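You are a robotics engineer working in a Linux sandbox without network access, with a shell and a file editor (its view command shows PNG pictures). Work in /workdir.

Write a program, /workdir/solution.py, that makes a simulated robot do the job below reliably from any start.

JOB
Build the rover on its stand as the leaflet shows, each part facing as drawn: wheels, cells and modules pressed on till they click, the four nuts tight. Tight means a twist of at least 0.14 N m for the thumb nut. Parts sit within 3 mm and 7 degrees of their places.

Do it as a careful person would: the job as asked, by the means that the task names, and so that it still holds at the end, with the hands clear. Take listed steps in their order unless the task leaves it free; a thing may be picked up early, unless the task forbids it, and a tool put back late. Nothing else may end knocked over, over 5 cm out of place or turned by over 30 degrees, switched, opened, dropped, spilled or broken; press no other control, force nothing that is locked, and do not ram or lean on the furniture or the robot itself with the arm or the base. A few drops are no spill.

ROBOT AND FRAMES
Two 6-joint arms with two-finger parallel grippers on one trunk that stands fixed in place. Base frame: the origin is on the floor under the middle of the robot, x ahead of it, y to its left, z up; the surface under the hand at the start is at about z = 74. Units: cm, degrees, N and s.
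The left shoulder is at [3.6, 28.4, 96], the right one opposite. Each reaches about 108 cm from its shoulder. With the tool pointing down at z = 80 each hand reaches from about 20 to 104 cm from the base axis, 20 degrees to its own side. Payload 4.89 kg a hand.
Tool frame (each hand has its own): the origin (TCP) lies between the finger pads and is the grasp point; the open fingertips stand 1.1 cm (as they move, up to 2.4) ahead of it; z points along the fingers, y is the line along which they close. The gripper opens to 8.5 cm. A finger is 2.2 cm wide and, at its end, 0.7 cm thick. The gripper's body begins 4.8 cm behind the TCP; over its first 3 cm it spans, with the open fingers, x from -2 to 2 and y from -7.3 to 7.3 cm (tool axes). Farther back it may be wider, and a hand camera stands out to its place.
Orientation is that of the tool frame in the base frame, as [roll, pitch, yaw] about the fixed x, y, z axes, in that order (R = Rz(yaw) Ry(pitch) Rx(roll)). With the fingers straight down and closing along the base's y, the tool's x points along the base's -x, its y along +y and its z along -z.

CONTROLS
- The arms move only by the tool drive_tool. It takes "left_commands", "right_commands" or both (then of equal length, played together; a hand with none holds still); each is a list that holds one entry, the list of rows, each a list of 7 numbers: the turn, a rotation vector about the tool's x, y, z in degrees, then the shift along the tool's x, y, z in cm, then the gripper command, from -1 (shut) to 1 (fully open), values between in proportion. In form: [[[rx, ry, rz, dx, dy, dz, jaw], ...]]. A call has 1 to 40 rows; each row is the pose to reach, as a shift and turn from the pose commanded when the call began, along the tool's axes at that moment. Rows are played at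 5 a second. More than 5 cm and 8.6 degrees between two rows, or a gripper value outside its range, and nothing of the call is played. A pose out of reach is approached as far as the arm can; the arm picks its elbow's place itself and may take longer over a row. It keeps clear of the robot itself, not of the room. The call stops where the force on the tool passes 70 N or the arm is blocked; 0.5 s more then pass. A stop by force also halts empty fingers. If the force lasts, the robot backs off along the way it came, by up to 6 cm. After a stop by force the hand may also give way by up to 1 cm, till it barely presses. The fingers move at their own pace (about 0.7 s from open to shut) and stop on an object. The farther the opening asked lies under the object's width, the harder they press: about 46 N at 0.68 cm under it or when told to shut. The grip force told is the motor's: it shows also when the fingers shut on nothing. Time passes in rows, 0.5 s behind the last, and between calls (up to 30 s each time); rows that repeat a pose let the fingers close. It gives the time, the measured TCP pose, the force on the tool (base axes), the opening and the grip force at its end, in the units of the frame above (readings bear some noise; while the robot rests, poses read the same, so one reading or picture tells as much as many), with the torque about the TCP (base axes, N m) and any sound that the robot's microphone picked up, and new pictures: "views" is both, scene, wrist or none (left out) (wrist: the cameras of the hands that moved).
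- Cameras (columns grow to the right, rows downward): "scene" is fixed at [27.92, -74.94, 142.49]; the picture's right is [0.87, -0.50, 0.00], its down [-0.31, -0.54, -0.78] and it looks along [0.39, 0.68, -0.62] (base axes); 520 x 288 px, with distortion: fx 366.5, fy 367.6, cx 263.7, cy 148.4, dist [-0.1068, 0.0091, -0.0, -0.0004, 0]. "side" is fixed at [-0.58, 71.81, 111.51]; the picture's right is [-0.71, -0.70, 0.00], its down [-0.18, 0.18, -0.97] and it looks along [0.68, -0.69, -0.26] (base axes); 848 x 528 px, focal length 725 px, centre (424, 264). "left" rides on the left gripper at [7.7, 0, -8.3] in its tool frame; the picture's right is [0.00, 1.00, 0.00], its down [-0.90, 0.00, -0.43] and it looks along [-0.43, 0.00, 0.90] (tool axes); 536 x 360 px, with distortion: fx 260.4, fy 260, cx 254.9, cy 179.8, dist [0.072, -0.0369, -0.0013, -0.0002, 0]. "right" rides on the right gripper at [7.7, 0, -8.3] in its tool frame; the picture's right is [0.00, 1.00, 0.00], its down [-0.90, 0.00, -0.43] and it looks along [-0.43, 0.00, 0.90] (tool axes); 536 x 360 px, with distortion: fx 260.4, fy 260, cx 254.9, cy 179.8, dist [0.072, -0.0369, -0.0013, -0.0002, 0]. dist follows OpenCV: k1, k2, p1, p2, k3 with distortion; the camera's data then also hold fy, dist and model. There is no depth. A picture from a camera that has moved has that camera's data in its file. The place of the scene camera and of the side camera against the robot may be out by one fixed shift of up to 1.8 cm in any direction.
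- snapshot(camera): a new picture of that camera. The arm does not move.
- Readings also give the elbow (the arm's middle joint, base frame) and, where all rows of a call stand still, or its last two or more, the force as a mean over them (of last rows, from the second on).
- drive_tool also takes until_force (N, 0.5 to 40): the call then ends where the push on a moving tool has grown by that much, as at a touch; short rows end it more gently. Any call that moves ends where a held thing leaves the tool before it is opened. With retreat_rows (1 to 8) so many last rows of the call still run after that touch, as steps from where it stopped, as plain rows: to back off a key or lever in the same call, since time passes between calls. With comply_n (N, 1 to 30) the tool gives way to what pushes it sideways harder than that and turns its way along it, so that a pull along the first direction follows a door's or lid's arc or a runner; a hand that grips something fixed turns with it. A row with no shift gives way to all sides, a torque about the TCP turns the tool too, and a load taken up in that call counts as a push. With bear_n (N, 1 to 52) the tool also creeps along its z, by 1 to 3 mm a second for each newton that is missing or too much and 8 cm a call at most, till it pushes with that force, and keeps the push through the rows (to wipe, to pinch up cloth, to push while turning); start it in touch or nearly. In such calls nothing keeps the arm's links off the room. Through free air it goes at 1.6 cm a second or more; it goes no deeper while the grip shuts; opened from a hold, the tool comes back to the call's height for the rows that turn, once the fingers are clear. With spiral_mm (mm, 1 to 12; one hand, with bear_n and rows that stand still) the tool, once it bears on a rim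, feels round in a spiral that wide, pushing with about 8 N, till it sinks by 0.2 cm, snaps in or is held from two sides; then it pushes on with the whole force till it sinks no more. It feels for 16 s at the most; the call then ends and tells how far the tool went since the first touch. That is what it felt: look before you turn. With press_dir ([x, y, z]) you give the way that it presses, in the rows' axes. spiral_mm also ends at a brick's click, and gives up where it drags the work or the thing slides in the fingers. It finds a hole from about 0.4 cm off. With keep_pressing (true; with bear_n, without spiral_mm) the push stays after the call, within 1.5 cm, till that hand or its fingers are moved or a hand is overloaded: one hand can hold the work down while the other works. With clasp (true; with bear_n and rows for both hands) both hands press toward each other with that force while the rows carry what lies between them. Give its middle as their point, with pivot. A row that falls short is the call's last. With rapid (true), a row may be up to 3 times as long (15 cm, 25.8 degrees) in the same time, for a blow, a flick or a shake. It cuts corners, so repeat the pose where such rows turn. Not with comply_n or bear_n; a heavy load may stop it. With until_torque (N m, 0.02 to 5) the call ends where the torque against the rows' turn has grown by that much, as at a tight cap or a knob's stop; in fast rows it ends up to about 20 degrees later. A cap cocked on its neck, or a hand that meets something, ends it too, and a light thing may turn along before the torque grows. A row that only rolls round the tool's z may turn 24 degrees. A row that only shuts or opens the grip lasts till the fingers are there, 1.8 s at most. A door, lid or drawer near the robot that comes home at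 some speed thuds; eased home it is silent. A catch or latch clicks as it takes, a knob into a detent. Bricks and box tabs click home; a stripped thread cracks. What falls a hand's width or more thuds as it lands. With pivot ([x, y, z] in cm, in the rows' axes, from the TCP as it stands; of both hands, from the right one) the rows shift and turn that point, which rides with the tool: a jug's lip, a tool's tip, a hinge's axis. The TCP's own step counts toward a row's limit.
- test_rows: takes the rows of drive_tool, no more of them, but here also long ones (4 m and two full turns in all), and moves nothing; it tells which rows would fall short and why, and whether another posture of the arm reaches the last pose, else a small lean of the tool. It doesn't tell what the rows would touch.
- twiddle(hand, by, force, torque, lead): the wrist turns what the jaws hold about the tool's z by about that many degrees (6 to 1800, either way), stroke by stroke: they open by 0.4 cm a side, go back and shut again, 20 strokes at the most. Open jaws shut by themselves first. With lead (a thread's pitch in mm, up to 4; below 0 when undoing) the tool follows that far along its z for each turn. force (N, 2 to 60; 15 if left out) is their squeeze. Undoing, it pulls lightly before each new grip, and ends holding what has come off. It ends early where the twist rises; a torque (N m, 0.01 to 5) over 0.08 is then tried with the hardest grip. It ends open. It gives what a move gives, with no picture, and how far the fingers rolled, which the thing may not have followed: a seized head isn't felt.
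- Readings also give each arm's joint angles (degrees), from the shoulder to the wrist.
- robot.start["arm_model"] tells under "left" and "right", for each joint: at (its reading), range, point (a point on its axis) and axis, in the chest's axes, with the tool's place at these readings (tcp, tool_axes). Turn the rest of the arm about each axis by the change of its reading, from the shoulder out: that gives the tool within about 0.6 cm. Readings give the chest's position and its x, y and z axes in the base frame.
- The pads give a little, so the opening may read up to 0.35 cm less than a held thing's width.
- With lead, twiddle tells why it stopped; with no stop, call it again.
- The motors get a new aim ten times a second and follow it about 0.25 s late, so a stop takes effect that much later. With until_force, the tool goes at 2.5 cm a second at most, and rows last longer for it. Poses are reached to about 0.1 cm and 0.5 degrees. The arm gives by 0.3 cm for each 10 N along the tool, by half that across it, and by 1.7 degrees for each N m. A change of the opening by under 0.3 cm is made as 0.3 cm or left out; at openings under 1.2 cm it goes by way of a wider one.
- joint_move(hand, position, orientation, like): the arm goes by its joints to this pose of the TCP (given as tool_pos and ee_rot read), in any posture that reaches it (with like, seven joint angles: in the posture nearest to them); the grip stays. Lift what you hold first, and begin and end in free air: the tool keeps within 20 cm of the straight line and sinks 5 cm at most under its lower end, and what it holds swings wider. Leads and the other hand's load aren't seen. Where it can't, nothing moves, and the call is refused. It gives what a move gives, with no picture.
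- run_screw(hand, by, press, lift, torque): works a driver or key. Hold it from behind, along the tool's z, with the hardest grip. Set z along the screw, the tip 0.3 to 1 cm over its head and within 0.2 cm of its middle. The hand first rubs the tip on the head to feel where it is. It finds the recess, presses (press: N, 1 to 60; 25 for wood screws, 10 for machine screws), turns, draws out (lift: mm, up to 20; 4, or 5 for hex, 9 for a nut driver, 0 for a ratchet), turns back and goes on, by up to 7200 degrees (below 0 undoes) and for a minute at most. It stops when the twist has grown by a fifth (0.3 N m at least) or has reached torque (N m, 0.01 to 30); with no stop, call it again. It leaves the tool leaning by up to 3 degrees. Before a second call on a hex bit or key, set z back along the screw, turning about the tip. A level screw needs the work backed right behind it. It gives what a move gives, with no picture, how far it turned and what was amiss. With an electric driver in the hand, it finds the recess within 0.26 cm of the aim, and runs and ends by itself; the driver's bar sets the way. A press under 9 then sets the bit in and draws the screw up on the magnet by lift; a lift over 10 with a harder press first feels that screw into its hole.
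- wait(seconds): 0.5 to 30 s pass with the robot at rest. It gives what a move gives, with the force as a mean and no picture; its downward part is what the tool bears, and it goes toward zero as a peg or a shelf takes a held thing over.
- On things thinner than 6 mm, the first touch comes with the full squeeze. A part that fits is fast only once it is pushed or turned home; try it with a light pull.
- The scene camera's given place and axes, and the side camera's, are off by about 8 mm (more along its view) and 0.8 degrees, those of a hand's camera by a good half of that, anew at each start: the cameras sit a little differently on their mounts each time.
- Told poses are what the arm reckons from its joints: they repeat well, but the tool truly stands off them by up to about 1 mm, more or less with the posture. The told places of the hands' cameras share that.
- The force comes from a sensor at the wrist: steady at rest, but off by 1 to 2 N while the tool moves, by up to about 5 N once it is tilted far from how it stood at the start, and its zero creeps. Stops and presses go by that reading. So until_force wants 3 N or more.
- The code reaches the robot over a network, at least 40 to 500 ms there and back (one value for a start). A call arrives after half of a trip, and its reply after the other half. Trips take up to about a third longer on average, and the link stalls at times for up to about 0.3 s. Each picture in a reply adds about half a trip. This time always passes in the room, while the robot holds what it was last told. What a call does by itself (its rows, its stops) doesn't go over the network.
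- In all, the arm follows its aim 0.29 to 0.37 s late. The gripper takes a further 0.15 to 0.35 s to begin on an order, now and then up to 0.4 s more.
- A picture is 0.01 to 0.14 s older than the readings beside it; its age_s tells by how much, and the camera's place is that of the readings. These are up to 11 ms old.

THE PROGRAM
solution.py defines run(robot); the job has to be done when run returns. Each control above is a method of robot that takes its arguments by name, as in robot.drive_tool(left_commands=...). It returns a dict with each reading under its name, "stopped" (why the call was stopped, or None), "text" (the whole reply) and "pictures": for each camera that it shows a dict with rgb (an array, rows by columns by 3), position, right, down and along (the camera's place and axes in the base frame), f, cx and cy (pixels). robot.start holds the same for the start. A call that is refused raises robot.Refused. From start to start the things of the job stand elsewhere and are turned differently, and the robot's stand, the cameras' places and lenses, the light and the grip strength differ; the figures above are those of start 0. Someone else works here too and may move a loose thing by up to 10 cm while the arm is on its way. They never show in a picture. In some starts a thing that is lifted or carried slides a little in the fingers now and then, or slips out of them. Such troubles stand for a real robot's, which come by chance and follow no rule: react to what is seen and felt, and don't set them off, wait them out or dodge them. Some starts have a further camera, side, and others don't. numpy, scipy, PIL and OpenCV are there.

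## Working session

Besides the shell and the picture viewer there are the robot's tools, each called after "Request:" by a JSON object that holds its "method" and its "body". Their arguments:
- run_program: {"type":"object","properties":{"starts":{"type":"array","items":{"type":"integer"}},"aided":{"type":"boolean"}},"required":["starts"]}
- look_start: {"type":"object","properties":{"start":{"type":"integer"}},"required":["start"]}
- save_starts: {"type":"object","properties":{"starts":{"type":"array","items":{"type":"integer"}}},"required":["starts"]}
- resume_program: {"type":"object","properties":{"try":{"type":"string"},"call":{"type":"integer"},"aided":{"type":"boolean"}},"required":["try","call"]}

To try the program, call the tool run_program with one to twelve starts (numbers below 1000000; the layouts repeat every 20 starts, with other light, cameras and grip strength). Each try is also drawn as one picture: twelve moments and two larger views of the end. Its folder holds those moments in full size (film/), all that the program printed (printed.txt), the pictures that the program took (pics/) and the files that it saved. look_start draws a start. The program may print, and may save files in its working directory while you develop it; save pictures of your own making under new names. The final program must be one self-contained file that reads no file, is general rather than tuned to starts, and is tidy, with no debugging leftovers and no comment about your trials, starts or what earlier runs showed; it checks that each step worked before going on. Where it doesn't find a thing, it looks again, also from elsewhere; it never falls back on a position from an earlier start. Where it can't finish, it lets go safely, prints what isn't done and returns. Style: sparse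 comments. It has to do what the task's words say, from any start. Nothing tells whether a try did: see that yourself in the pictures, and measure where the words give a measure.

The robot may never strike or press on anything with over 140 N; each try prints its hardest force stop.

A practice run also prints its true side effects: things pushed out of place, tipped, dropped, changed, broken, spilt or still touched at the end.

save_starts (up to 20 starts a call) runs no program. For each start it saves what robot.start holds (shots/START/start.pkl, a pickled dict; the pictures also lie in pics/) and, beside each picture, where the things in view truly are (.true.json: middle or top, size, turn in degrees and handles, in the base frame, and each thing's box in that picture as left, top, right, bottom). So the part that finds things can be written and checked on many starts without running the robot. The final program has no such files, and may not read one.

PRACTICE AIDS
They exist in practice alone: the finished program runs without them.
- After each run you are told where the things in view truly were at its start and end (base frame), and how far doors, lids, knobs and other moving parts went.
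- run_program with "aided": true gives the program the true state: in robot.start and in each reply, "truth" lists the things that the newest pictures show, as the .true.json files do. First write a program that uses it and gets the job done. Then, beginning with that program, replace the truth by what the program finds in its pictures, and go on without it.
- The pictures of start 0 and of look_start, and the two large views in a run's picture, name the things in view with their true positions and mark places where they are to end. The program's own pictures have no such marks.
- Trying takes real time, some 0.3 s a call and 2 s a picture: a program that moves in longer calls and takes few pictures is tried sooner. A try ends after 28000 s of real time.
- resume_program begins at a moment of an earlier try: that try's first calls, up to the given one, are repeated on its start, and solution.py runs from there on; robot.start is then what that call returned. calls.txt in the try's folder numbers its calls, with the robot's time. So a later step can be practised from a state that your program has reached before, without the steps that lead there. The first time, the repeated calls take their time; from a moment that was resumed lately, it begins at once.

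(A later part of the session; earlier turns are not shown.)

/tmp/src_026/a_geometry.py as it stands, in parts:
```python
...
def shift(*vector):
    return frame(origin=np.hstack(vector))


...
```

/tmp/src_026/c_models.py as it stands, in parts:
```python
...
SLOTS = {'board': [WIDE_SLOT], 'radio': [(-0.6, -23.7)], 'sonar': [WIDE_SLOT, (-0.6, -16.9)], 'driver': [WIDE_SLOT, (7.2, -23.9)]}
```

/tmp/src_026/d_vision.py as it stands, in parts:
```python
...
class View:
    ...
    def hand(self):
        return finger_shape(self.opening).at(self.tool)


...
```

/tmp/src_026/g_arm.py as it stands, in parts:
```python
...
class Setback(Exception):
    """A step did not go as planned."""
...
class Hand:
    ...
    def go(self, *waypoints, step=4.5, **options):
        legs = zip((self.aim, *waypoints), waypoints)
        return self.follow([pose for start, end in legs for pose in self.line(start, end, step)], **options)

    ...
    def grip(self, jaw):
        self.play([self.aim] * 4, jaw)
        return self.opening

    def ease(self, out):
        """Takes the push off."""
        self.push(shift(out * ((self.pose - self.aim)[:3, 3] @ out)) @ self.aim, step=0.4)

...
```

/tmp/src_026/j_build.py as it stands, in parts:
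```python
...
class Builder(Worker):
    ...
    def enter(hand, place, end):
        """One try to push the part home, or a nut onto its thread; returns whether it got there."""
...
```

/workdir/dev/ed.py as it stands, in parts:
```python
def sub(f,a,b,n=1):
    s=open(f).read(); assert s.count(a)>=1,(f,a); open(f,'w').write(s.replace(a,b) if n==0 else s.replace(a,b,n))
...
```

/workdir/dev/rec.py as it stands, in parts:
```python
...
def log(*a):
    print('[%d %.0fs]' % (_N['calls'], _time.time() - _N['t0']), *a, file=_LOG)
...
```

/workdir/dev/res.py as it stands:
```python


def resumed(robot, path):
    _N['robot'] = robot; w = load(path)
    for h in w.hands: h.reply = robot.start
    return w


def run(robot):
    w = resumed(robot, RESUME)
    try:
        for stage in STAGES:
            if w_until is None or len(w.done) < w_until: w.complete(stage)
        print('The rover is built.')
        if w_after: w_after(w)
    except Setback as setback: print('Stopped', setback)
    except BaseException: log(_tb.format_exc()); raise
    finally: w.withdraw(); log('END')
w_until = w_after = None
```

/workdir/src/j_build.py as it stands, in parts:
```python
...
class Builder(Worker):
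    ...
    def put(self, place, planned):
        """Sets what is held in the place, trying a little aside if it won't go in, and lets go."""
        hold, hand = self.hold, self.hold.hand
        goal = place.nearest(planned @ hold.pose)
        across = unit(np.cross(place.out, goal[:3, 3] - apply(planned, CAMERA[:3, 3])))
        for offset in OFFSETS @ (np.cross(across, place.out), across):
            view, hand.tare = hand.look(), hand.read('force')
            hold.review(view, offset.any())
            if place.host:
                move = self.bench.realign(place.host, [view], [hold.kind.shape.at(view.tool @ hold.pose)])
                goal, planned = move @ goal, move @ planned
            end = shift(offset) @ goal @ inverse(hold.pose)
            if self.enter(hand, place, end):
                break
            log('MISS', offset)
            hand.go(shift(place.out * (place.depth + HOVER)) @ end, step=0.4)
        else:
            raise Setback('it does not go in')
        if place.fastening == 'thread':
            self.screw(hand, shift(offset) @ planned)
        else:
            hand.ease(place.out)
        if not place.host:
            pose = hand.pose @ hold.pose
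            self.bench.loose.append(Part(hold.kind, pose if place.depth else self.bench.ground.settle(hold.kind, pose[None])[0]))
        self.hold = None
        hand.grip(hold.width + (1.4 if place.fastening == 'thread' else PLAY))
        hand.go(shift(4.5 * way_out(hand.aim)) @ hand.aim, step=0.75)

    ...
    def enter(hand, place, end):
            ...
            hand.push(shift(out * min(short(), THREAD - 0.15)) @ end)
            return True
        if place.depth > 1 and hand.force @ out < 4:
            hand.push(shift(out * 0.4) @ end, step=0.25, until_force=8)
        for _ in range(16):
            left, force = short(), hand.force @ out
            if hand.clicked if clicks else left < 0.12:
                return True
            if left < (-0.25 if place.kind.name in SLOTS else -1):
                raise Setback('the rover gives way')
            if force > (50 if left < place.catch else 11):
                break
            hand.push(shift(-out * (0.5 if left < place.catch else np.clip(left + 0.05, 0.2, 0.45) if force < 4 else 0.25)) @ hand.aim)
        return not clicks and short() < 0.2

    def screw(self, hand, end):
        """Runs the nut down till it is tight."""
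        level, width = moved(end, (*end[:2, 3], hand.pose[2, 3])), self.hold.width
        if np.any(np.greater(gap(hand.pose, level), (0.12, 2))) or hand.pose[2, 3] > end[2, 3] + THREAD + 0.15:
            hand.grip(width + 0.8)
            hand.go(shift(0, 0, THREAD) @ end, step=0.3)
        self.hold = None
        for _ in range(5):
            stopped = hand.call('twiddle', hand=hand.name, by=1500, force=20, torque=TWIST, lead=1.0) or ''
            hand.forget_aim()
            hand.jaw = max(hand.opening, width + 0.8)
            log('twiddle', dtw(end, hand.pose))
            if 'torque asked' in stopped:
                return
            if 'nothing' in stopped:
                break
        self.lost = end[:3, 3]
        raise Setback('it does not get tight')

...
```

```bash
cd /workdir; cat src/c_models.py
```

```text
# The stand's frame: origin on the table under the chassis' middle, the motors toward +x.
# A part's frame has the stand's axes when the part is in its place (the left one of a pair).
FLOOR, DECK_TOP = 2.6, 6.6
STUDS = ((8.4, 4.6), (8.4, -4.6), (-8.2, 4.0), (-8.2, -4.0))
STUD_TOP = 7.55
CELL_ROWS = (-2.4, -5.6)
HOLDER_TOP = 1.2


def chassis_prims():
    def up(height):
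        return FLOOR, FLOOR + height

    prims = plate('red', 9.5, 6.0, 1.1, (FLOOR - 0.4, FLOOR))
    for x, y in STUDS:
        prims += rod('red', 0.27, x, y, (FLOOR, 5.7)) + rod('steel', 0.29, x, y, (5.7, 7.2)) + rod('steel', 0.19, x, y, (7.2, STUD_TOP))
    for s in (-1, 1):
        prims += walls('red', (0.28, 6.92), (s * 3.58, s * 5.63), up(0.7), 0.31)
        prims += box('red', (0.2, 2.8), (s * 3.27, s * 3.58), up(2.0))
        for xs in ((0.2, 1.1), (1.9, 2.8)):
            prims += box('red', xs, (s * 5.63, s * 5.94), up(2.0))
        for x in CELL_ROWS:
            prims += box('yellow' if s < 0 else 'black', both(0.9, x), (s * 3.35, s * 3.8), up(1.7))
            for k in (-1, 1):
                prims += box('black', (x + k * 0.98, x + k * 1.25), (s * 2.23, s * 2.88), up(1.1))
    for x in CELL_ROWS:
        prims += box('black', both(0.6, x), both(3.35), up(0.14))
    return prims


def trays_shape():
    """The stand, the module holder, the cell rack and the wheel chocks."""
    prims = box('wood', (-4.2, 10.2), (-26.3, -12.7), (0, HOLDER_TOP)) + box('wood', (-6.17, 2.23), (14.65, 23.45), (0, 0.35))
    prims += box('wood', (-5.6, 7.8), both(3.3), (0, FLOOR - 0.4))
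    for x in (2.0, 6.2):
        prims += rod('steel', 0.29, x, 0, (FLOOR - 0.4, FLOOR + 0.8))
    for x, y, half_x, half_y in ((7.2, -17.3, 0.35, 1.85), (-0.6, -23.7, 0.45, 0.45), (-0.6, -16.9, 0.3, 0.75), (7.2, -23.9, 0.3, 0.85)):
        prims += box('black', both(half_x, x), both(half_y, y), both(0.01, HOLDER_TOP))
    for x, y in itertools.product((-5.23, -3.37, -0.63, 1.23), (16.45, 21.65)):
        prims += box('black', both(0.17, x), both(0.37, y), (0.35, 0.7))
    for y in (-23.5, 23.5):
        prims += box('wood', (-17.2, -10.8), both(2.2, y), (0, 0.4))
        for x in (-15.7, -11.9):
            prims += box('black', both(0.2, x), both(1.0, y), (0.4, 1.1))
    return Shape.of(prims)


TRAYS = trays_shape()
LEAN = spin(Y, 24.5)
LEAFLET = Shape.of(box('white', (0, 0.3), both(21.1), (0, 29.8))).at(LEAN)
EASEL = Shape.union([Shape.of(box('white', (-0.15, 0.5), both(21.4), (-0.3, 30))).at(LEAN), Shape.of(box('grey', (0, 14), both(21.5), (0, 0.4)))])


def fingertip(opening):
    """How far the fingertips stand ahead of the TCP."""
    return np.sqrt(5.75 ** 2 - (opening / 2 - 0.55) ** 2) - 3.35


def finger_shape(opening, closed=None):
    """The fingers and their links in the tool frame; with closed, all that they sweep in closing so far."""
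    inner = opening if closed is None else closed
    tip, back = max(fingertip(opening), fingertip(inner)), fingertip(opening)
    prims = []
    for s in (-1, 1):
        for half_x, outer, zs in ((1.1, 0.7, (back - 3.8, tip)), (1.1, 1.25, (back - 3.8, tip - 0.65)),
                                  (1.5, 2.4, (back - 4.6, tip - 3.75)), (1.95, 4.0, (back - 7.5, tip - 4.35))):
            prims += box('black', both(half_x), (s * inner / 2, s * min(opening / 2 + outer, 7.5)), zs)
    return Shape.of(prims)


HAND_BODY = Shape.of(box('black', both(2.2), both(4.3), (-10, -4.7)) + box('black', both(2.2), both(7.5), (-10, -5.5))
                     + rod('black', 4.3, 0, 0, (-31, -8.8)) + box('black', (-6.1, 0), both(2.5), (-13, -8.0))
                     + box('black', (0, 10.5), both(2.0), (-13.2, -7.8)))


def turns(axis, count):
    return [spin(axis, 360 * k / count) for k in range(count)]


TWINS = {'deck': [spin(Z, 180)], 'board': [spin(Z, 180)], 'motor': turns(X, 4)[1:], 'nut': [shift(0, 0, 1.64) @ spin(X, 180)]}
STEADY = {'wheel': [Y, -Y, Z], 'cell': [X], 'sonar': [X, -X], 'radio': [X, Z], 'motor': [Z, -Z, Y], 'nut': [Z, X], 'spacer': [Z, X],
          'driver': [(-0.985, 0, 0.17), Z, -Z], 'board': [Z, (0.985, 0, 0.17), (-0.985, 0, 0.17)]}
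SPARE_GRIPS = {'cell': [(Y, 6.4, (0, 0.04, 0), (0.6, 0, 0.6))], 'spacer': [(Z, 3.6, (0, 0, 0), (0.5, 0.5, 0))],
               'nut': [(Z, 1.3, (0, 0, 0.63), (0.5, 0.5, 0))], 'motor': [(Z, 2.25, (-0.6, 0, 0), (1.1, 0.9, 0))],
               'sonar': [(X, 1.8, (-0.31, 0, 1.7), (0, 1.1, 0.7)), (Y, 4.38, (0, 0, 1.7), (0.13, 0, 0.25)),
                         (Z, 3.45, (0.05, 0, 1.05), (0.18, 0.7, 0))],
               'driver': [(Z, 2.3, (0, 0, 0.56), (0.2, 0.7, 0))], 'wheel': [(Y, 2.1, (0, -0.08, 0), (1.0, 0, 1.0))]}
ASIDES = {'sonar': [0.4, 0.85], 'radio': [0.4], 'driver': [0.4], 'motor': [0.4], 'nut': [0.45, 0.85], 'spacer': [0.7]}


class Kind:
    """A sort of part.

    same: turns that leave it alike; keys: the colours to look for;
    grips: (closing axis, width, middle of the gripped faces, their half sizes) in its frame; spare ones serve only to shift it.
    """

    def __init__(self, name, count, prims, keys, same, grips, axis=None):
        self.name, self.count, self.shape, self.same, self.axis = name, count, Shape.of(prims), same, axis
        self.grips, self.firm_widths = grips + SPARE_GRIPS.get(name, []), [grip[1] for grip in grips]
        self.keys = [MATERIALS.index(key) for key in keys]
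        self.skin = self.shape.skin({'deck': 0.5, 'chassis': 0.3}.get(name, 0.25))
        self.middle = self.skin.mean(0)
        self.radius = np.linalg.norm(self.skin - self.middle, axis=1).max()
        self.key_middle = self.skin[self.shape[np.isin(self.shape.material, self.keys)].distance(self.skin) < 0.02].mean(0)
        self.key_height = {'wheel': 3.0, 'spacer': 2.4, 'deck': 1.8, 'motor': 1.6}.get(name, 1.2)
        self.asides = [0] + [side * aside for aside in ASIDES.get(name, ()) for side in (-1, 1)]
        self.twins, self.steady = TWINS.get(name, []), [swing(np.array(up), Z) for up in STEADY.get(name, [Z])]
        self.least_patch = {'wheel': 2.5, 'driver': 0.3, 'nut': 0.6, 'spacer': 0.4}.get(name, 1.0)

    def squared(self, pose):
        """A round part's pose, turned about its axis so that its x lies level."""
        if self.axis is None:
            return pose
        axis = pose[:3, :3] @ self.axis
        level = unit(np.cross(axis, Z)) if abs(axis[2]) < 0.98 else unit(X - axis[0] * axis)
        return pose @ spin(self.axis, np.degrees(np.arctan2(np.cross(pose[:3, 0], level) @ axis, pose[:3, 0] @ level)))

    def turn_between(self, pose, others):
        """The least turn in degrees from one pose to each of the others."""
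        traces = np.einsum('sij,...ij->s...', (pose @ np.array(self.same))[:, :3, :3], others[..., :3, :3])
        return np.degrees(np.arccos(np.clip((traces.max(0) - 1) / 2, -1, 1)))


def deck_prims():
    prims = plate('deck', 9.5, 5.8, 1.1, (-0.4, 0)) + box('orange', both(0.45), both(2.5), (0, 2.37))
    for x, y, half_x, half_y in ((4.8, 0, 0.35, 1.85), (-4.2, 3.0, 0.45, 0.45), (-7.6, 0, 0.3, 0.76)):
        prims += walls('white', both(half_x, x), both(half_y, y), (0, 0.8), 0.3)
    for x, y in STUDS:
        prims += rod('black', 0.35, x, y, both(0.01))
    return prims


def board_prims():
    top = 0.96
    return (box('pcb', both(2.1), both(2.7), (0.8, top)) + box('black', both(1.98), both(2.58), (0, 0.8))
            + box('black', both(0.28), both(1.78), (-0.7, 0)) + walls('white', both(0.28, 0.6), both(0.82, 0.9), (top, top + 0.7), 0.31)
            + box('black', (-0.4, 0.9), (-2.1, -0.8), (top, top + 0.15)) + box('steel', (-2.05, -1.3), (0.82, 1.98), (top, top + 0.37))
            + rod('steel', 0.3, -1.4, -1.0, (top, top + 0.5)) + rod('steel', 0.3, -1.4, -1.9, (top, top + 0.5)))


def driver_prims():
    prims = (box('red', both(0.9), both(1.3), (0.6, 0.78)) + box('black', both(0.8), both(1.2), (0, 0.6))
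             + box('black', both(0.23), both(0.78), (-0.58, 0)) + box('grey', both(0.7), both(0.8), (0.78, 0.98)))
    for y in np.linspace(-0.72, 0.72, 5):
        prims += box('grey', both(0.7), both(0.08, y), (0.98, 1.7))
    return prims + box('black', both(0.66), both(0.7), (0.98, 1.66))


def sonar_prims():
    prims = (box('blue', (-0.13, 0.57), both(2.18), (0.6, 2.77)) + box('black', both(0.58), both(1.1), (0, 0.6))
             + box('black', both(0.23), both(0.7), (-0.68, 0)))
    for y in both(1.19):
        prims += rod('steel', 0.79, (-1.19, 0), y, 1.7) + rod('black', 0.62, (-1.2, 0), y, 1.7)
    return prims


ONE = [np.eye(4)]
KINDS = {kind.name: kind for kind in (
    Kind('chassis', 1, chassis_prims(), ('red',), ONE, []),
    Kind('deck', 1, deck_prims(), ('orange',), ONE, [(X, 0.9, (0, 0, 1.4), (0, 2.5, 0.95))]),
    Kind('wheel', 2, rod('black', 2.77, 0, both(0.95), 0) + rod('brass', 2.17, 0, both(0.96), 0)
         + rod('brass', 0.58, 0, (-1.13, 0), 0) + rod('black', 0.25, 0, (-1.14, 0), 0),
         ('black', 'brass'), turns(Y, 24), [(X, 5.6, (0, 0, 0), (0, 1.0, 0.9))], Y),
    Kind('cell', 2, rod('purple', 0.88, 0, (-2.21, 3.21), 0) + rod('yellow', 0.88, 0, (-3.13, -2.21), 0),
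         ('purple',), turns(Y, 24), [(X, 1.8, (0, 0, 0), (0, 1.1, 0.45))], Y),
    Kind('sonar', 1, sonar_prims(), ('blue',), ONE, [(Y, 4.4, (0.22, 0, 1.7), (0.3, 0, 1.05))]),
    Kind('radio', 1, box('teal', both(0.97), both(0.97), (0, 1.58)) + box('black', both(0.39), both(0.39), (-0.68, 0))
         + rod('brass', 0.3, 0, 0, (1.58, 2.0)) + rod('black', 0.27, 0, 0, (2.0, 4.45)),
         ('teal',), turns(Z, 4), [(X, 2.0, (0, 0, 0.8), (0, 0.9, 0.7))]),
    Kind('board', 1, board_prims(), ('pcb', 'black'), ONE, [(X, 4.2, (0, 0, 0.6), (0, 1.1, 0.35)), (Y, 5.4, (0, 0, 0.6), (1.1, 0, 0.35))]),
    Kind('motor', 2, box('grey', (-3.28, 0.92), both(1.0), both(1.12)) + rod('steel', 0.93, (0.92, 2.83), 0, 0)
         + rod('black', 0.93, (2.83, 3.24), 0, 0) + rod('brass', 0.26, -2.1, (1.0, 2.55), 0),
         ('grey',), ONE, [(Y, 2.0, (0.2, 0, 0), (0.7, 0, 1.1)), (X, 6.5, (0, 0, 0), (0, 0.8, 0.8))]),
    Kind('nut', 4, rod('brass', 1.055, 0, 0, (0.37, 1.27)) + rod('brass', 0.7, 0, 0, (0, 0.37)) + rod('black', 0.36, 0, 0, (-0.01, 1.28)),
         ('brass',), turns(Z, 24), [(X, 2.2, (0, 0, 0.8), (0, 0.15, 0.45))], Z),
    Kind('spacer', 4, rod('white', 0.69, 0, 0, both(1.79)) + rod('black', 0.33, 0, 0, both(1.8)),
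         ('white',), [a @ b for a in turns(X, 2) for b in turns(Z, 24)], [(X, 1.4, (0, 0, 0), (0, 0.1, 1.1))], Z),
    Kind('driver', 1, driver_prims(), ('black', 'red'), turns(Z, 2),
         [(Y, 2.6, (0, 0, 0.45), (0.8, 0, 0.33)), (X, 1.8, (0, 0, 0.45), (0, 1.1, 0.33))]))}
CHASSIS = KINDS['chassis'].shape


def placed(x, y, z, turn=np.eye(4)):
    return shift(x, y, z) @ turn


# For each step: the part, how deep it goes in, what makes it fast, what it sits on, and its places.
PLUG = 0.7
STEPS = (('motor', 2.0, None, 'chassis', [placed(3.6, 4.6, 3.76), placed(3.6, -4.6, 3.76, spin(X, 180))]),
         ('wheel', 0.95, 'click', 'chassis', [placed(1.5, 7.35, 3.76), placed(1.5, -7.35, 3.76, spin(Z, 180))]),
         ('cell', 1.6, 'click', 'chassis', [placed(x, 0, 3.74) for x in CELL_ROWS]),
         ('spacer', STUD_TOP - FLOOR, None, 'chassis', [placed(x, y, FLOOR + 1.8) for x, y in STUDS]),
         ('deck', STUD_TOP - DECK_TOP + 0.4, None, 'chassis', [placed(0, 0, DECK_TOP)]),
         ('nut', STUD_TOP - DECK_TOP, 'thread', 'chassis', [placed(x, y, DECK_TOP) for x, y in STUDS]),
         ('board', PLUG, 'click', 'deck', [placed(4.8, 0, 0.8)]),
         ('driver', 0.6, 'click', 'board', [placed(0.6, 0.9, 1.66)]),
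         ('sonar', PLUG, 'click', 'deck', [placed(-7.6, 0, 0.8)]),
         ('radio', PLUG, 'click', 'deck', [placed(-4.2, 3.0, 0.8)]))
WIDE_SLOT = (7.2, -17.3)
SLOTS = {'board': [WIDE_SLOT], 'radio': [(-0.6, -23.7)], 'sonar': [WIDE_SLOT, (-0.6, -16.9)], 'driver': [WIDE_SLOT, (7.2, -23.9)]}
```

```bash
cd /workdir; cat src/h_plan.py
```

```text
# ---------------------------------------------------------------- planning

TRAYS_SKIN = TRAYS.skin(0.4)
TRAYS_SKIN = TRAYS_SKIN[TRAYS_SKIN[:, 2] > 0.1]
HAND_SKIN = HAND_BODY.skin(2.5)
LINK_ROOM = np.array([8, 8, 7.5, 8, 9, 10.5, 10.5, 9, 9, 9, 11])
PLAY = 0.45
SHUT = 0.3
HOVER = 1.0
REGRIP = 1.5


def near_box(points, low, high):
    for k in (2, 0, 1):
        points = points[(points[:, k] > low[k]) & (points[:, k] < high[k])]
    return points


@functools.cache
def fingers(opening, closed):
    shape = finger_shape(opening, closed)
    return shape, shape.points(np.arange(len(shape)).repeat(8), np.tile(list(itertools.product((-1, 1), repeat=3)), (len(shape), 1)))


def outline(hand, tool, opening):
    """Points on a hand in this pose and round the links of its arm."""
    links = hand.posture(tool)[2][:, None] + (LINK_ROOM[:, None, None] - 2) * sphere(40)
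    return np.vstack([apply(tool, np.vstack([HAND_SKIN, fingers(round(opening, 1), None)[1]])), *links])


class Room:
    """Points on everything that the hands keep clear of, with the arms that stay at the work."""

    def __init__(self, bench, without=(), staying=()):
        parts = [part for part in bench.built + bench.loose if part not in without]
        self.wall, self.failed = bench.rim[1][0], bench.failed
        self.points = np.vstack([apply(bench.stand, TRAYS_SKIN), bench.leaflet_skin, *(part.skin for part in parts),
                                 *(outline(hand, hand.aim, hand.opening) for hand in staying)])

    def tree(self):
        return cKDTree(self.points)

    def coarse_tree(self):
        return cKDTree(self.points[::7])

    def clearance(self, tool, opening, closed=None):
        """How much room the fingers have; the hand's body has to have half a centimetre more."""
        shape, corners = fingers(round(opening, 2), closed)
        local = apply(inverse(tool), self.points)
        body = apply(tool, HAND_SKIN)
        gaps = [apply(tool, corners)[:, 2].min() - TABLE, body[:, 2].min() - TABLE - 0.5, self.wall - body[:, 0].max(), 2.0]
        for solid, points, extra in ((shape, near_box(local, (-3.5, -9.5, -8), (3.5, 9.5, 4.2)), 0),
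                                     (HAND_BODY, near_box(local, (-8.5, -10, -33), (13, 10, -2.3)), 0.5)):
            if len(points):
                gaps.append(solid.distance(points).min() - extra)
        return min(gaps)

    def admits(self, hand, tool):
        """Whether the arm reaches the pose, or each of many, with its links clear."""
        slack, roll, links = hand.posture(tool)
        clear = (self.coarse_tree.query(links, distance_upper_bound=12)[0].T > LINK_ROOM).T
        clear &= (links[..., 2] > TABLE + 11) & (links[..., 0] < self.wall - 4) & (hand.side * links[..., 1] > -38)
        clear &= np.linalg.norm(links[..., :2] - hand.base[:2] * (1, -1), axis=-1) > 30
        return (slack > 0) & (np.abs(roll) < 162) & clear.all(0)

    def room_for(self, points):
        return min(self.tree.query(points, distance_upper_bound=5)[0].min(), 5)


@functools.cache
def grasps(kind):
    """Tool poses in the part's frame, with the width gripped and a cost for how little the pads cover."""
    found = []
    for axis, width, middle, half in kind.grips:
        face = np.array(middle) + np.array(list(itertools.product(spaced(7, 1), repeat=3))) * half
        across = Z if axis is not Z else X
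        for sign, degrees in itertools.product((1, -1), range(0, 1 if axis is kind.axis else 360, 15)):
            ahead = apply(spin(axis, degrees), -across)
            turn = np.c_[np.cross(sign * axis, ahead), sign * axis, ahead]
            extent = np.abs(ahead) @ half
            depths = [*np.arange(extent + 0.3, min(0.1, 0.7 - extent), -0.2 - extent / 10), *[0.17] * (kind.name == 'nut')]
            for depth, aside in itertools.product(depths, kind.asides):
                tool = frame(turn, middle + turn @ (aside, 0, depth - fingertip(width)))
                x, _, z = apply(inverse(tool), face).T
                cover = np.mean((np.abs(x) < 1.15) & (z < fingertip(width) - 0.15))
                own = apply(inverse(tool), kind.skin)
                if cover > 0.3 and fingers(width + 0.2, None)[0].distance(own).min() > 0 and own[:, 2].min() > -4.2:
                    cost = 2 * (1 - cover) ** 2 + 0.3 * abs(aside) + 0.1 * abs(depth - extent) + 2 * (width not in kind.firm_widths)
                    found.append((tool, width, cost))
    return [np.array(column) for column in zip(*found)]


def way_out(tool):
    """Upward, but along the pads."""
    return unit(Z - tool[2, 1] * tool[:3, 1])


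class Stop:
    """A place where a part lies or is to lie, with a cost for each hand, turn of the part and grasp.

    A cost is a lower bound until the grasp's clearance has been checked.
    """

    def __init__(self, place, room, hands, slides=None):
        self.place, self.kind, self.room, self.hands, self.slides = place, place.kind, room, hands, slides
        poses, self.widths, _ = grasps(self.kind)
        self.tools = place.pose @ np.array(self.kind.same)[:, None] @ poses
        tilt = np.degrees(np.arccos(np.clip(-self.tools[..., 2, 2], -1, 1)))
        sideways = np.degrees(np.arcsin(np.abs(self.tools[..., 2, 1]).clip(0, 1)))
        usable = (tilt < place.most_tilt) & (sideways < 33) & (np.isin(self.widths, self.kind.firm_widths) | (place.host is None))
        for width in np.unique(self.widths):
            chosen = usable & (self.widths == width)
            corners = np.vstack([fingers(round(width + PLAY, 2), width)[1], HAND_SKIN[::3]])
            usable[chosen] = (self.tools[chosen][:, 2, :3] @ corners.T).min(1) + self.tools[chosen][:, 2, 3] > TABLE + 0.08
        tools, leaning = self.tools[usable], (tilt / 100 + (tilt / 60) ** 2 + sideways / 25)[usable]
        for failed in room.failed:
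            leaning += np.maximum(0, 1.5 - np.linalg.norm((tools - failed) * (2, 2, 2, 0.3), axis=(1, 2)))
        self.costs = np.full((len(hands), *usable.shape), np.inf)
        for costs, hand in zip(self.costs, hands):
            slack, roll, _ = hand.posture(tools)
            reached = room.admits(hand, tools) & hand.reaches(shift(0, 0, 9) @ tools)
            costs[usable] = np.where(reached, leaning + (roll / 200) ** 2 + np.maximum(0, 1 - slack / 6), np.inf)
        self.bounds, self.checked = self.costs.min(1), np.zeros(usable.shape, bool)

    def passage(self, tool, width, room):
        """The least clearance on the way in and out, beyond what is needed, and the slide with which the way out begins."""
        def least(ways):
            gaps = [0.3]
            for way in ways:
                if gaps[-1] > 0:
                    gaps.append(room.clearance(shift(way) @ tool, width + PLAY, width) - place.least_gap)
            return min(gaps)

        place = self.place
        ways = [way_out(tool) * rise for rise in (0, 1.5, 4)] + [place.out * (place.depth + HOVER)] * (place.depth > 0)
        straight = least(ways)
        if straight <= 0 or self.slides is None:
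            return straight, np.zeros(3)
        options = [(min(straight, least([slide / 2] + [slide + way for way in ways])), slide) for slide in self.slides]
        return max(options, key=lambda option: option[0], default=(0, np.zeros(3)))

    def check(self, hand, grasp):
        """The tool's pose for the grasp if its cost stands; else None, with the cost brought up to date."""
        same = self.costs[hand, :, grasp].argmin()
        if self.checked[same, grasp]:
            return self.tools[same, grasp]
        gap = self.passage(self.tools[same, grasp], self.widths[grasp], self.room)[0]
        self.costs[:, same, grasp] += 4 * max(0, 0.27 - gap) if gap > 0 else np.inf
        self.checked[same, grasp] = True
        self.bounds[:, grasp] = self.costs[:, :, grasp].min(1)
        if self.checked.sum() > 1200:
            self.costs[:, ~self.checked] = np.inf
            self.bounds = self.costs.min(1)
        return None


class Hop:
    """One carry of a part: from stop to stop, with the hand, the tool's poses at both ends and the width gripped."""

    def __init__(self, cost=np.inf, source=None, target=None, hand=None, start=None, end=None, width=None):
        self.cost, self.source, self.target, self.hand, self.start, self.end, self.width = cost, source, target, hand, start, end, width


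def best_hop(source, target):
    while True:
        bounds = grasps(source.kind)[2] + source.bounds + target.bounds
        hand, grasp = np.unravel_index(bounds.argmin(), bounds.shape)
        if bounds[hand, grasp] == np.inf:
            return Hop()
        end = target.check(hand, grasp)
        start = None if end is None else source.check(hand, grasp)
        if start is not None:
            return Hop(bounds[hand, grasp], source, target, source.hands[hand], start, end, source.widths[grasp])


def best_chain(stops, ends):
    """The first hop of the cheapest chain from the first stop to one of the ends (indices)."""
    own, fees = np.tile(grasps(stops[0].kind)[2], 2), np.array([REGRIP + stop.place.cost for stop in stops])
    bounds, costs = np.array([stop.bounds.ravel() for stop in stops]), np.zeros((len(stops), len(stops)))
    chain, best, least = range(len(stops)), Hop(), np.inf
    for _ in range(150 if len(ends) else 0):
        bounds[chain] = [stops[i].bounds.ravel() for i in chain]
        for i in chain:
            costs[i] = costs[:, i] = (own + bounds[i] + bounds).min(1)
        totals, before = dijkstra(costs + fees, indices=0, return_predecessors=True)
        chain = [ends[totals[ends].argmin()]]
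        if totals[chain[0]] >= least - 0.3:
            break
        while chain[0]:
            chain.insert(0, before[chain[0]])
        hops = [best_hop(stops[a], stops[b]) for a, b in zip(chain, chain[1:])]
        total = sum(hop.cost for hop in hops) + fees[chain[1:]].sum()
        if total < least:
            best, least = hops[0], total
    return best


def open_space(bench, taken, points):
    """How far each point is, seen from above, from the taken ones, the wheels' places and the table's rim."""
    wheels = [step.seat(bench).skin for step in ORDER if step.kind.name == 'wheel']
    flat = points[..., :2]
    space = cKDTree(np.vstack([taken, *wheels])[::3, :2]).query(flat)[0]
    return np.minimum(space, np.minimum(flat - bench.rim[0], bench.rim[1] - flat).min(-1))


def free_spots(bench, part, room):
    """A few open places on the table, each with a cost."""
    grid = apply(bench.stand, list(itertools.product(np.arange(-17, 15, 1.5), np.arange(-44, 45, 1.5), [0])))
    space = open_space(bench, room.points, grid) - part.kind.radius
    costs = np.where(space > 1.2, 0.15 * np.maximum(0, 6 - space) + 0.01 * np.linalg.norm(grid - part.middle, axis=1), np.inf)
    spots = []
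    while len(spots) < 4 and costs.min() < np.inf:
        spots.append((grid[costs.argmin()], costs.min()))
        costs[np.linalg.norm(grid - spots[-1][0], axis=1) < 18] = np.inf
    return spots


def layovers(bench, part, room, hands):
    """Stops where the part can be set down for a new grip: on the table, or in its slot of the holder."""
    kind, places = part.kind, []
    for (spot, cost), rest, yaw in itertools.product(free_spots(bench, part, room), [*kind.steady, moved(part.pose, 0)], range(0, 360, 45)):
        pose = spin(Z, yaw) @ rest
        if not any(gap(place.pose, shift(spot))[0] < 8 and kind.turn_between(pose, place.pose) < 25 for place in places):
            pose = bench.ground.settle(kind, moved(pose, spot - apply(pose, kind.middle))[None])[0]
            # A nut that is turned over is let go just above the table, as the slanting fingers reach below it.
            turned = kind.name == 'nut' and abs(pose[2, 2] - part.pose[2, 2]) > 0.5
            places.append(Place(kind, shift(0, 0, 0.4 * turned) @ pose, cost=cost))
    for (rank, spot), yaw in itertools.product(enumerate(SLOTS.get(kind.name, [])), (0, 180)):
        slot = Place(kind, bench.stand @ placed(*spot, HOLDER_TOP, spin(Z, yaw)), PLUG, cost=0.3 + 0.5 * rank)
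        if not slot.blockers(bench, part):
            places.append(slot)
    return [Stop(place, room, hands) for place in places if gap(place.pose, part.pose)[0] > 1 or kind.turn_between(place.pose, part.pose) > 30]


def slides_out(bench, part, room):
    """None if a part can be lifted as it lies; else the level moves after which it won't hook the rover, the shortest first."""
    def gaps(points, moves):
        near = near_box(points, part.skin.min(0) + moves.min(0) - 0.5, part.skin.max(0) + moves.max(0) + 0.5)
        return np.array([part.shape.distance(near - move).min(initial=0.5) for move in moves])

    rover, lift = np.vstack([built.skin for built in bench.built]), np.arange(0, 7, 0.4)[:, None] * Z
    above = gaps(rover, lift)
    if part.middle[2] > TABLE + 3.1 or above.min() > min(0.15, above[0] - 0.15):
        return None
    beside, found = room.points[room.points[:, 2] > part.skin[:, 2].min() + 0.2], []
    for heading in turns(Z, 16):
        moves = np.arange(0, 6.1, 0.5)[:, None] * heading[:3, 0]
        along = np.minimum.accumulate(gaps(beside, moves))
        found += itertools.islice((move for move in moves[along > min(along[0], 0) - 0.1] if gaps(rover, lift + move).min() > 0.45), 1)
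    return sorted(found, key=np.linalg.norm)


def route(bench, part, seat, hands, without=()):
    """The first hop of the best way for the part to its seat, or out of the way if there is no seat."""
    room = Room(bench, [part, *without])
    source = Stop(Place(part.kind, part.pose), room, hands, slides_out(bench, part, room))
    if seat is None:
        stops = [source] + layovers(bench, part, room, hands)
        return best_chain(stops, [i for i, stop in enumerate(stops) if gap(stop.place.pose, part.pose)[0] > 6])
    target = Stop(seat, room, hands)
    hop = best_hop(source, target)
    if hop.cost < 3.6 or best_hop(source, source).cost + best_hop(target, target).cost == np.inf:
        return hop
    return best_chain([source, target] + layovers(bench, part, room, hands), [1])


def hemmed_in(bench, hands):
    """The loose parts that the fingers could hardly get at once the rover has grown beside them."""
    for part in bench.loose:
        if not part.stays_free and np.linalg.norm((part.middle - bench.stand[:3, 3])[:2]) < 21:
            stop = Stop(Place(part.kind, part.pose), Room(bench.outlook(part.kind)), hands)
            if best_hop(stop, stop).cost > 3.5:
                yield part
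        part.stays_free = True


def plan(bench, parts, seat, hands, patience=2):
    """The part to move next toward getting one of the parts into the seat, and its hop; it may be one that is in the way."""
    blockers = [other for other in seat.blockers(bench) if other not in parts[:1] or len(parts) > 1] if seat else []
    if any(other in parts for other in blockers):
        parts = [next(other for other in blockers if other in parts)]
        blockers.remove(parts[0])
    for part in parts if not blockers else ():
        hop = route(bench, part, seat, hands)
        if hop.cost < np.inf:
            return part, hop
    for part in parts if not blockers else ():
        hop = route(bench, part, seat, hands, bench.loose)
        for other in bench.loose if hop.cost < np.inf else ():
            alone = Room(bench, [rest for rest in bench.loose if rest is not other])
            ends = ((hop.source, hop.start), (hop.target, hop.end))
            if other is not part and any(stop.passage(tool, hop.width, alone)[0] <= 0 for stop, tool in ends):
                blockers.append(other)
    return plan(bench, blockers, None, hands, patience - 1) if blockers and patience else (parts[0], Hop())


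def pushes(bench, part, room):
    """The ways to push a part so that it has more room after, or room enough, each with its length and a cost."""
    skin = part.skin[::len(part.skin) // 250 + 1]
    taken = room.points[room.points[:, 2] > skin[:, 2].min() + 0.2]
    near = near_box(taken, skin.min(0) - (9, 9, 1), skin.max(0) + (9, 9, 0.1))
    headings, lengths = turns(Z, 24), np.arange(0, 9.1, 0.5)
    moves = np.array(headings)[:, None, :3, 0] * lengths[:, None]
    for heading, along, space in zip(headings, moves, open_space(bench, taken, skin + moves[:, :, None]).min(-1).clip(0, 2.5)):
        gaps = np.minimum.accumulate([part.shape.distance(near - move).min(initial=1) for move in along])
        useful = (gaps > min(gaps[0], 0) - 0.15) & (lengths >= 2) & (space >= min(space[0] + 0.5, 2.5))
        costs = np.where(useful, 0.1 * lengths - space, np.inf)
        if useful.any():
            yield heading, lengths[costs.argmin()], costs.min(), space[0] == 2.5


def shove(bench, part, hands):
    """A push with shut fingers that gives the part more room; one that has room is pushed high up, to tip it."""
    room, skin, options = Room(bench, [part]), part.skin, []
    low, high, tips = skin[:, 2].min(), skin[:, 2].max(), fingers(SHUT, None)[0].skin(0.5)
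    for heading, length, cost, tipping in pushes(bench, part, room):
        for turn, tilt, lift, aside in itertools.product(turns(Z, 4), (0, -25, 25, -45, 45, -62, 62), (0.2, 0.45, 0.7), (0, -0.5, 0.5, -1, 1)):
            height = low + lift * (high - low if tipping else min(high - low, 2.2))
            options.append((cost + abs(tilt) / 60 + abs(lift - tipping) + aside ** 2, heading, length, turn, tilt, height, aside))
    for cost, heading, length, turn, tilt, height, aside in sorted(options, key=lambda option: option[0]):
        way, tool = heading[:3, 0], heading @ turn @ spin(Y, tilt) @ DOWN
        points = apply(tool, tips)
        tip = points[points[:, 2] < points[:, 2].min() + 0.01].mean(0)
        origin = np.r_[part.middle[:2], height] + aside * heading[:3, 1] - tip
        points = (points + origin)[points[:, 2] + origin[2] < high]
        clear = (skin @ way).min() - (points @ way).max() - 0.3
        start = moved(tool, origin + clear * way)
        if any(gap(start, failed)[0] < 1 for failed in bench.failed) or room.clearance(start, SHUT) < 0.12:
            continue
        length += next((run for run in np.arange(0.25, 3.1, 0.25) if part.shape.distance(points + (clear + run) * way).min() < 0), np.inf)
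        if length < np.inf:
            moves = [run * way for run in np.arange(0.5, length, 0.5)] + [run * way + rise * Z for run in (0, length) for rise in (0, 1.5, 4)]
            poses = np.array([shift(move) @ start for move in moves])
            for hand in sorted(hands, key=lambda hand: -hand.side * start[1, 3]):
                if room.admits(hand, poses).all() and all(room.clearance(pose, SHUT) > 0.12 for pose in poses):
                    return Hop(cost, hand=hand, start=start, end=shift(length * way) @ start)
    return Hop()


def brace(bench, hand, presser):
    """A pose in which the shut fingers touch the deck's far end, well away from the hand that presses; or None."""
    deck = next(part for part in bench.built if part.kind.name == 'deck')
    room, other = Room(bench, [deck], [presser]), cKDTree(outline(presser, presser.aim, presser.opening))
    tips, options = fingers(SHUT, None)[1], []
    for (x, y), heading, tilt, turn in itertools.product(((5.5, 4.4), (8.3, 1.0)), (90, 65, 40), (15, 25, 35, 45), turns(Z, 8)):
        tool = moved(deck.pose, 0) @ spin(Z, hand.side * heading) @ spin(Y, tilt) @ DOWN @ turn
        points = apply(tool, tips)
        tool = moved(tool, apply(deck.pose, (x, hand.side * y, 0)) - points[points[:, 2] < points[:, 2].min() + 0.05].mean(0))
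        if all(room.admits(hand, pose) and room.clearance(pose, SHUT) > 0.3 for pose in (tool, shift(0, 0, 4) @ tool)):
            apart = other.query(outline(hand, tool, SHUT))[0].min()
            options.append((tilt / 20 + (hand.posture(tool)[1] / 120) ** 2 - min(apart, 6), tool))
    return min(options, key=lambda option: option[0])[1] if options else None
```

```bash
cd /workdir; cat dev/ed.py; ls runs/026_start61/state* | head -8; ls runs/026_start67/state* | head -8; sed -n '86,90p' runs/026_start61/calls.txt | cut -c1-150
```

```text
def sub(f,a,b,n=1):
    s=open(f).read(); assert s.count(a)>=1,(f,a); open(f,'w').write(s.replace(a,b) if n==0 else s.replace(a,b,n))
A,C,D,E,F,G,H,I,J=['/workdir/src/'+x for x in('a_geometry.py','c_models.py','d_vision.py','e_search.py','f_world.py','g_arm.py','h_plan.py','i_moves.py','j_build.py')]
runs/026_start61/state0042.pk
runs/026_start61/state0065.pk
runs/026_start61/state0088.pk
runs/026_start61/state0213.pk
runs/026_start61/state0241.pk
runs/026_start61/state0268.pk
runs/026_start61/state0292.pk
runs/026_start61/state0315.pk
runs/026_start67/state0040.pk
runs/026_start67/state0064.pk
runs/026_start67/state0088.pk
runs/026_start67/state0227.pk
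runs/026_start67/state0234.pk
runs/026_start67/state0288.pk
runs/026_start67/state0336.pk
runs/026_start67/state0360.pk
86 178.0 s snapshot
87 181.7 s drive_tool
88 181.8 s snapshot
89 187.3 s drive_tool
90 192.4 s drive_tool
```

```bash
cd /workdir/dev; cat > /tmp/e1.py <<'E'
from ed import *
sub(J,"""            if self.enter(hand, place, end):
                break
            log('MISS', offset)
""","""            if self.enter(hand, place, end):
                break
            if hold.kind.name == 'wheel' and (hand.pose - end)[:3, 3] @ place.out < 0:
                self.press_on(hand, place, end)
                break
            log('MISS', offset)
""")
sub(J,"""            if left < (-0.25 if place.kind.name in SLOTS else -1):
""","""            if left < -0.25 and place.kind.name == 'wheel':
                break
            if left < (-0.25 if place.kind.name in SLOTS else -1):
""")
sub(J,"""    def screw(self, hand, end):
""","""    def press_on(self, hand, place, end):
        \"\"\"Leaves a wheel that slides in the grip on its shaft, and pushes it home from outside with the fingers' edges.\"\"\"
        width, self.hold, self.lost = self.hold.width, None, end[:3, 3]
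        end = shift(1.95 * place.out) @ end
        outside = shift(0.8 * place.out) @ end
        log('PRESS ON')
        hand.ease(place.out)
        hand.grip(width + 0.8)
        hand.go(outside, step=0.5)
        hand.grip(width - 1.5)
        clicked = self.enter(hand, place, end)
        hand.go(outside, step=0.3)
        if not clicked:
            raise Setback('it does not click')
        self.lost = None

    def screw(self, hand, end):
""")
E
PYTHONPATH=. python3 /tmp/e1.py; cd ..; cat > /tmp/r.py <<'E'
RESUME='/workdir/runs/026_start61/state0088.pk'
w_until=4
E
dev/build.sh dev/rec.py dev/res.py /tmp/r.py; grep -n "class Place" -A45 src/f_world.py
```

```text
23:class Place(Part):
24-    """Where a part is to be put: it goes in by the depth, and is made fast by a click or a thread, or not at all."""
25-
26-    def __init__(self, kind, pose, depth=0.0, fastening=None, host=None, cost=0.0):
27-        super().__init__(kind, pose)
28-        self.depth, self.fastening, self.host, self.cost = depth, fastening, host, cost
29-        self.out = pose[:3, 1] if depth and kind.name == 'wheel' else Z
30-        self.most_tilt = 3 if fastening == 'thread' else 20 if fastening and kind.name in SLOTS else 63
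31-        self.least_gap = -0.15 if depth and kind.name == 'cell' else 0.08
32-        self.overhangs = host is not None and kind.name == 'sonar'
33-        self.catch = {'wheel': 0.5, 'cell': 0.9}.get(kind.name, depth + 0.25) if fastening == 'click' else -np.inf
34-
35-    def nearest(self, pose):
36-        """Of the poses that look alike in this place, the one nearest to the given one."""
37-        return min((self.pose @ same for same in self.kind.same), key=lambda own: gap(own, pose)[1])
38-
39-    def misfit(self, pose):
40-        """By how many cm and degrees a part in this pose is off."""
41-        kind = self.kind
42-        if kind.axis is None:
43-            return gap(self.nearest(pose), pose)
44-        return gap(self.pose, pose)[0], angle(self.nearest(pose)[:3, :3] @ kind.axis, pose[:3, :3] @ kind.axis)
45-
46-    def blockers(self, bench, but=None):
47-        """The loose parts that lie where this one has to pass."""
48-        swept = Shape.union([self.shape.at(shift(self.out * rise)) for rise in np.linspace(0, self.depth + 1, 4)])
49-        return [part for part in bench.loose if part is not but and np.linalg.norm(part.middle - self.middle) < 20
50-                and swept.distance(part.skin[::3]).min() < 0.35]
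51-
52-
53-class Step:
54-    """One part of the leaflet."""
55-
56-    def __init__(self, name, depth, fastening, host, pose):
57-        self.kind, self.depth, self.fastening, self.host, self.pose = KINDS[name], depth, fastening, KINDS[host], pose
58-
59-    def seat(self, bench):
60-        host = next(part for part in bench.built if part.kind is self.host)
61-        return Place(self.kind, host.pose @ self.pose, self.depth, self.fastening, host)
62-
63-
64-STAGES = [[Step(*step, pose) for pose in poses] for *step, poses in STEPS]
65-ORDER = [step for stage in STAGES for step in stage]
66-
67-
68-def table_votes(views, points):
```

Request:
{"method": "resume_program", "body": {"try": "026_start61", "call": 88}}

```text
start 61: the program ran to its end; ended at 340 s after 78 calls; force stops 0; side effects: none; picture: runs/027_start61/film.png
truly, at the start (base frame, cm): rover motor middle [47.4, 18.9, 75.2], turned -14.0 degrees; rover motor middle [45.8, -9.1, 75.2], turned 155.0 degrees; deck spacer middle [44.6, 9.5, 75.8], turned 155.0 degrees; deck spacer middle [40.5, 9.1, 75.8], turned -122.0 degrees; deck spacer middle [76.4, 31.0, 75.8], turned 95.0 degrees; deck spacer middle [48.9, 13.0, 75.8], turned -114.0 degrees; rover deck middle [71.5, -33.5, 75.4], turned -80.0 degrees; rover wheel middle [46.2, 26.4, 77.2], turned 0.0 degrees; rover wheel middle [46.2, -20.4, 77.2], turned 180.0 degrees; rover cell middle [58.1, 42.1, 74.9], turned 139.0 degrees; rover cell middle [67.4, 14.7, 74.9], turned -22.0 degrees; thumb nut middle [53.8, -34.0, 74.6], turned 171.0 degrees; thumb nut middle [44.8, -0.5, 74.6], turned -3.0 degrees; thumb nut middle [53.2, -6.7, 74.6], turned -87.0 degrees; thumb nut middle [62.6, -47.4, 74.6], turned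 -97.0 degrees; control board middle [76.6, 17.6, 75.2], turned 7.0 degrees
truly, at the end (base frame, cm): rover motor middle [63.7, 8.5, 77.8], turned 90.0 degrees; rover motor middle [63.7, -2.4, 77.8], turned 90.0 degrees; deck spacer middle [44.6, 9.5, 75.8], turned 155.0 degrees; deck spacer middle [40.5, 9.1, 75.8], turned -122.0 degrees; deck spacer middle [76.4, 31.0, 75.8], turned 95.0 degrees; deck spacer middle [48.9, 13.0, 75.8], turned -114.0 degrees; rover deck middle [71.5, -33.5, 75.4], turned -80.0 degrees; rover wheel middle [61.6, 10.4, 77.7], turned 22.0 degrees; rover wheel middle [61.5, -4.3, 77.7], turned 153.0 degrees; rover cell middle [58.1, 42.1, 74.9], turned 139.0 degrees; rover cell middle [67.4, 14.7, 74.9], turned -22.0 degrees; thumb nut middle [53.8, -34.0, 74.6], turned 171.0 degrees; thumb nut middle [44.8, -0.5, 74.6], turned -3.0 degrees; thumb nut middle [53.2, -6.7, 74.6], turned -87.0 degrees; thumb nut middle [62.6, -47.4, 74.6], turned -97.0 degrees; control board middle [76.6, 17.6, 75.2], turned 7.0 degrees
The rover is built.
```

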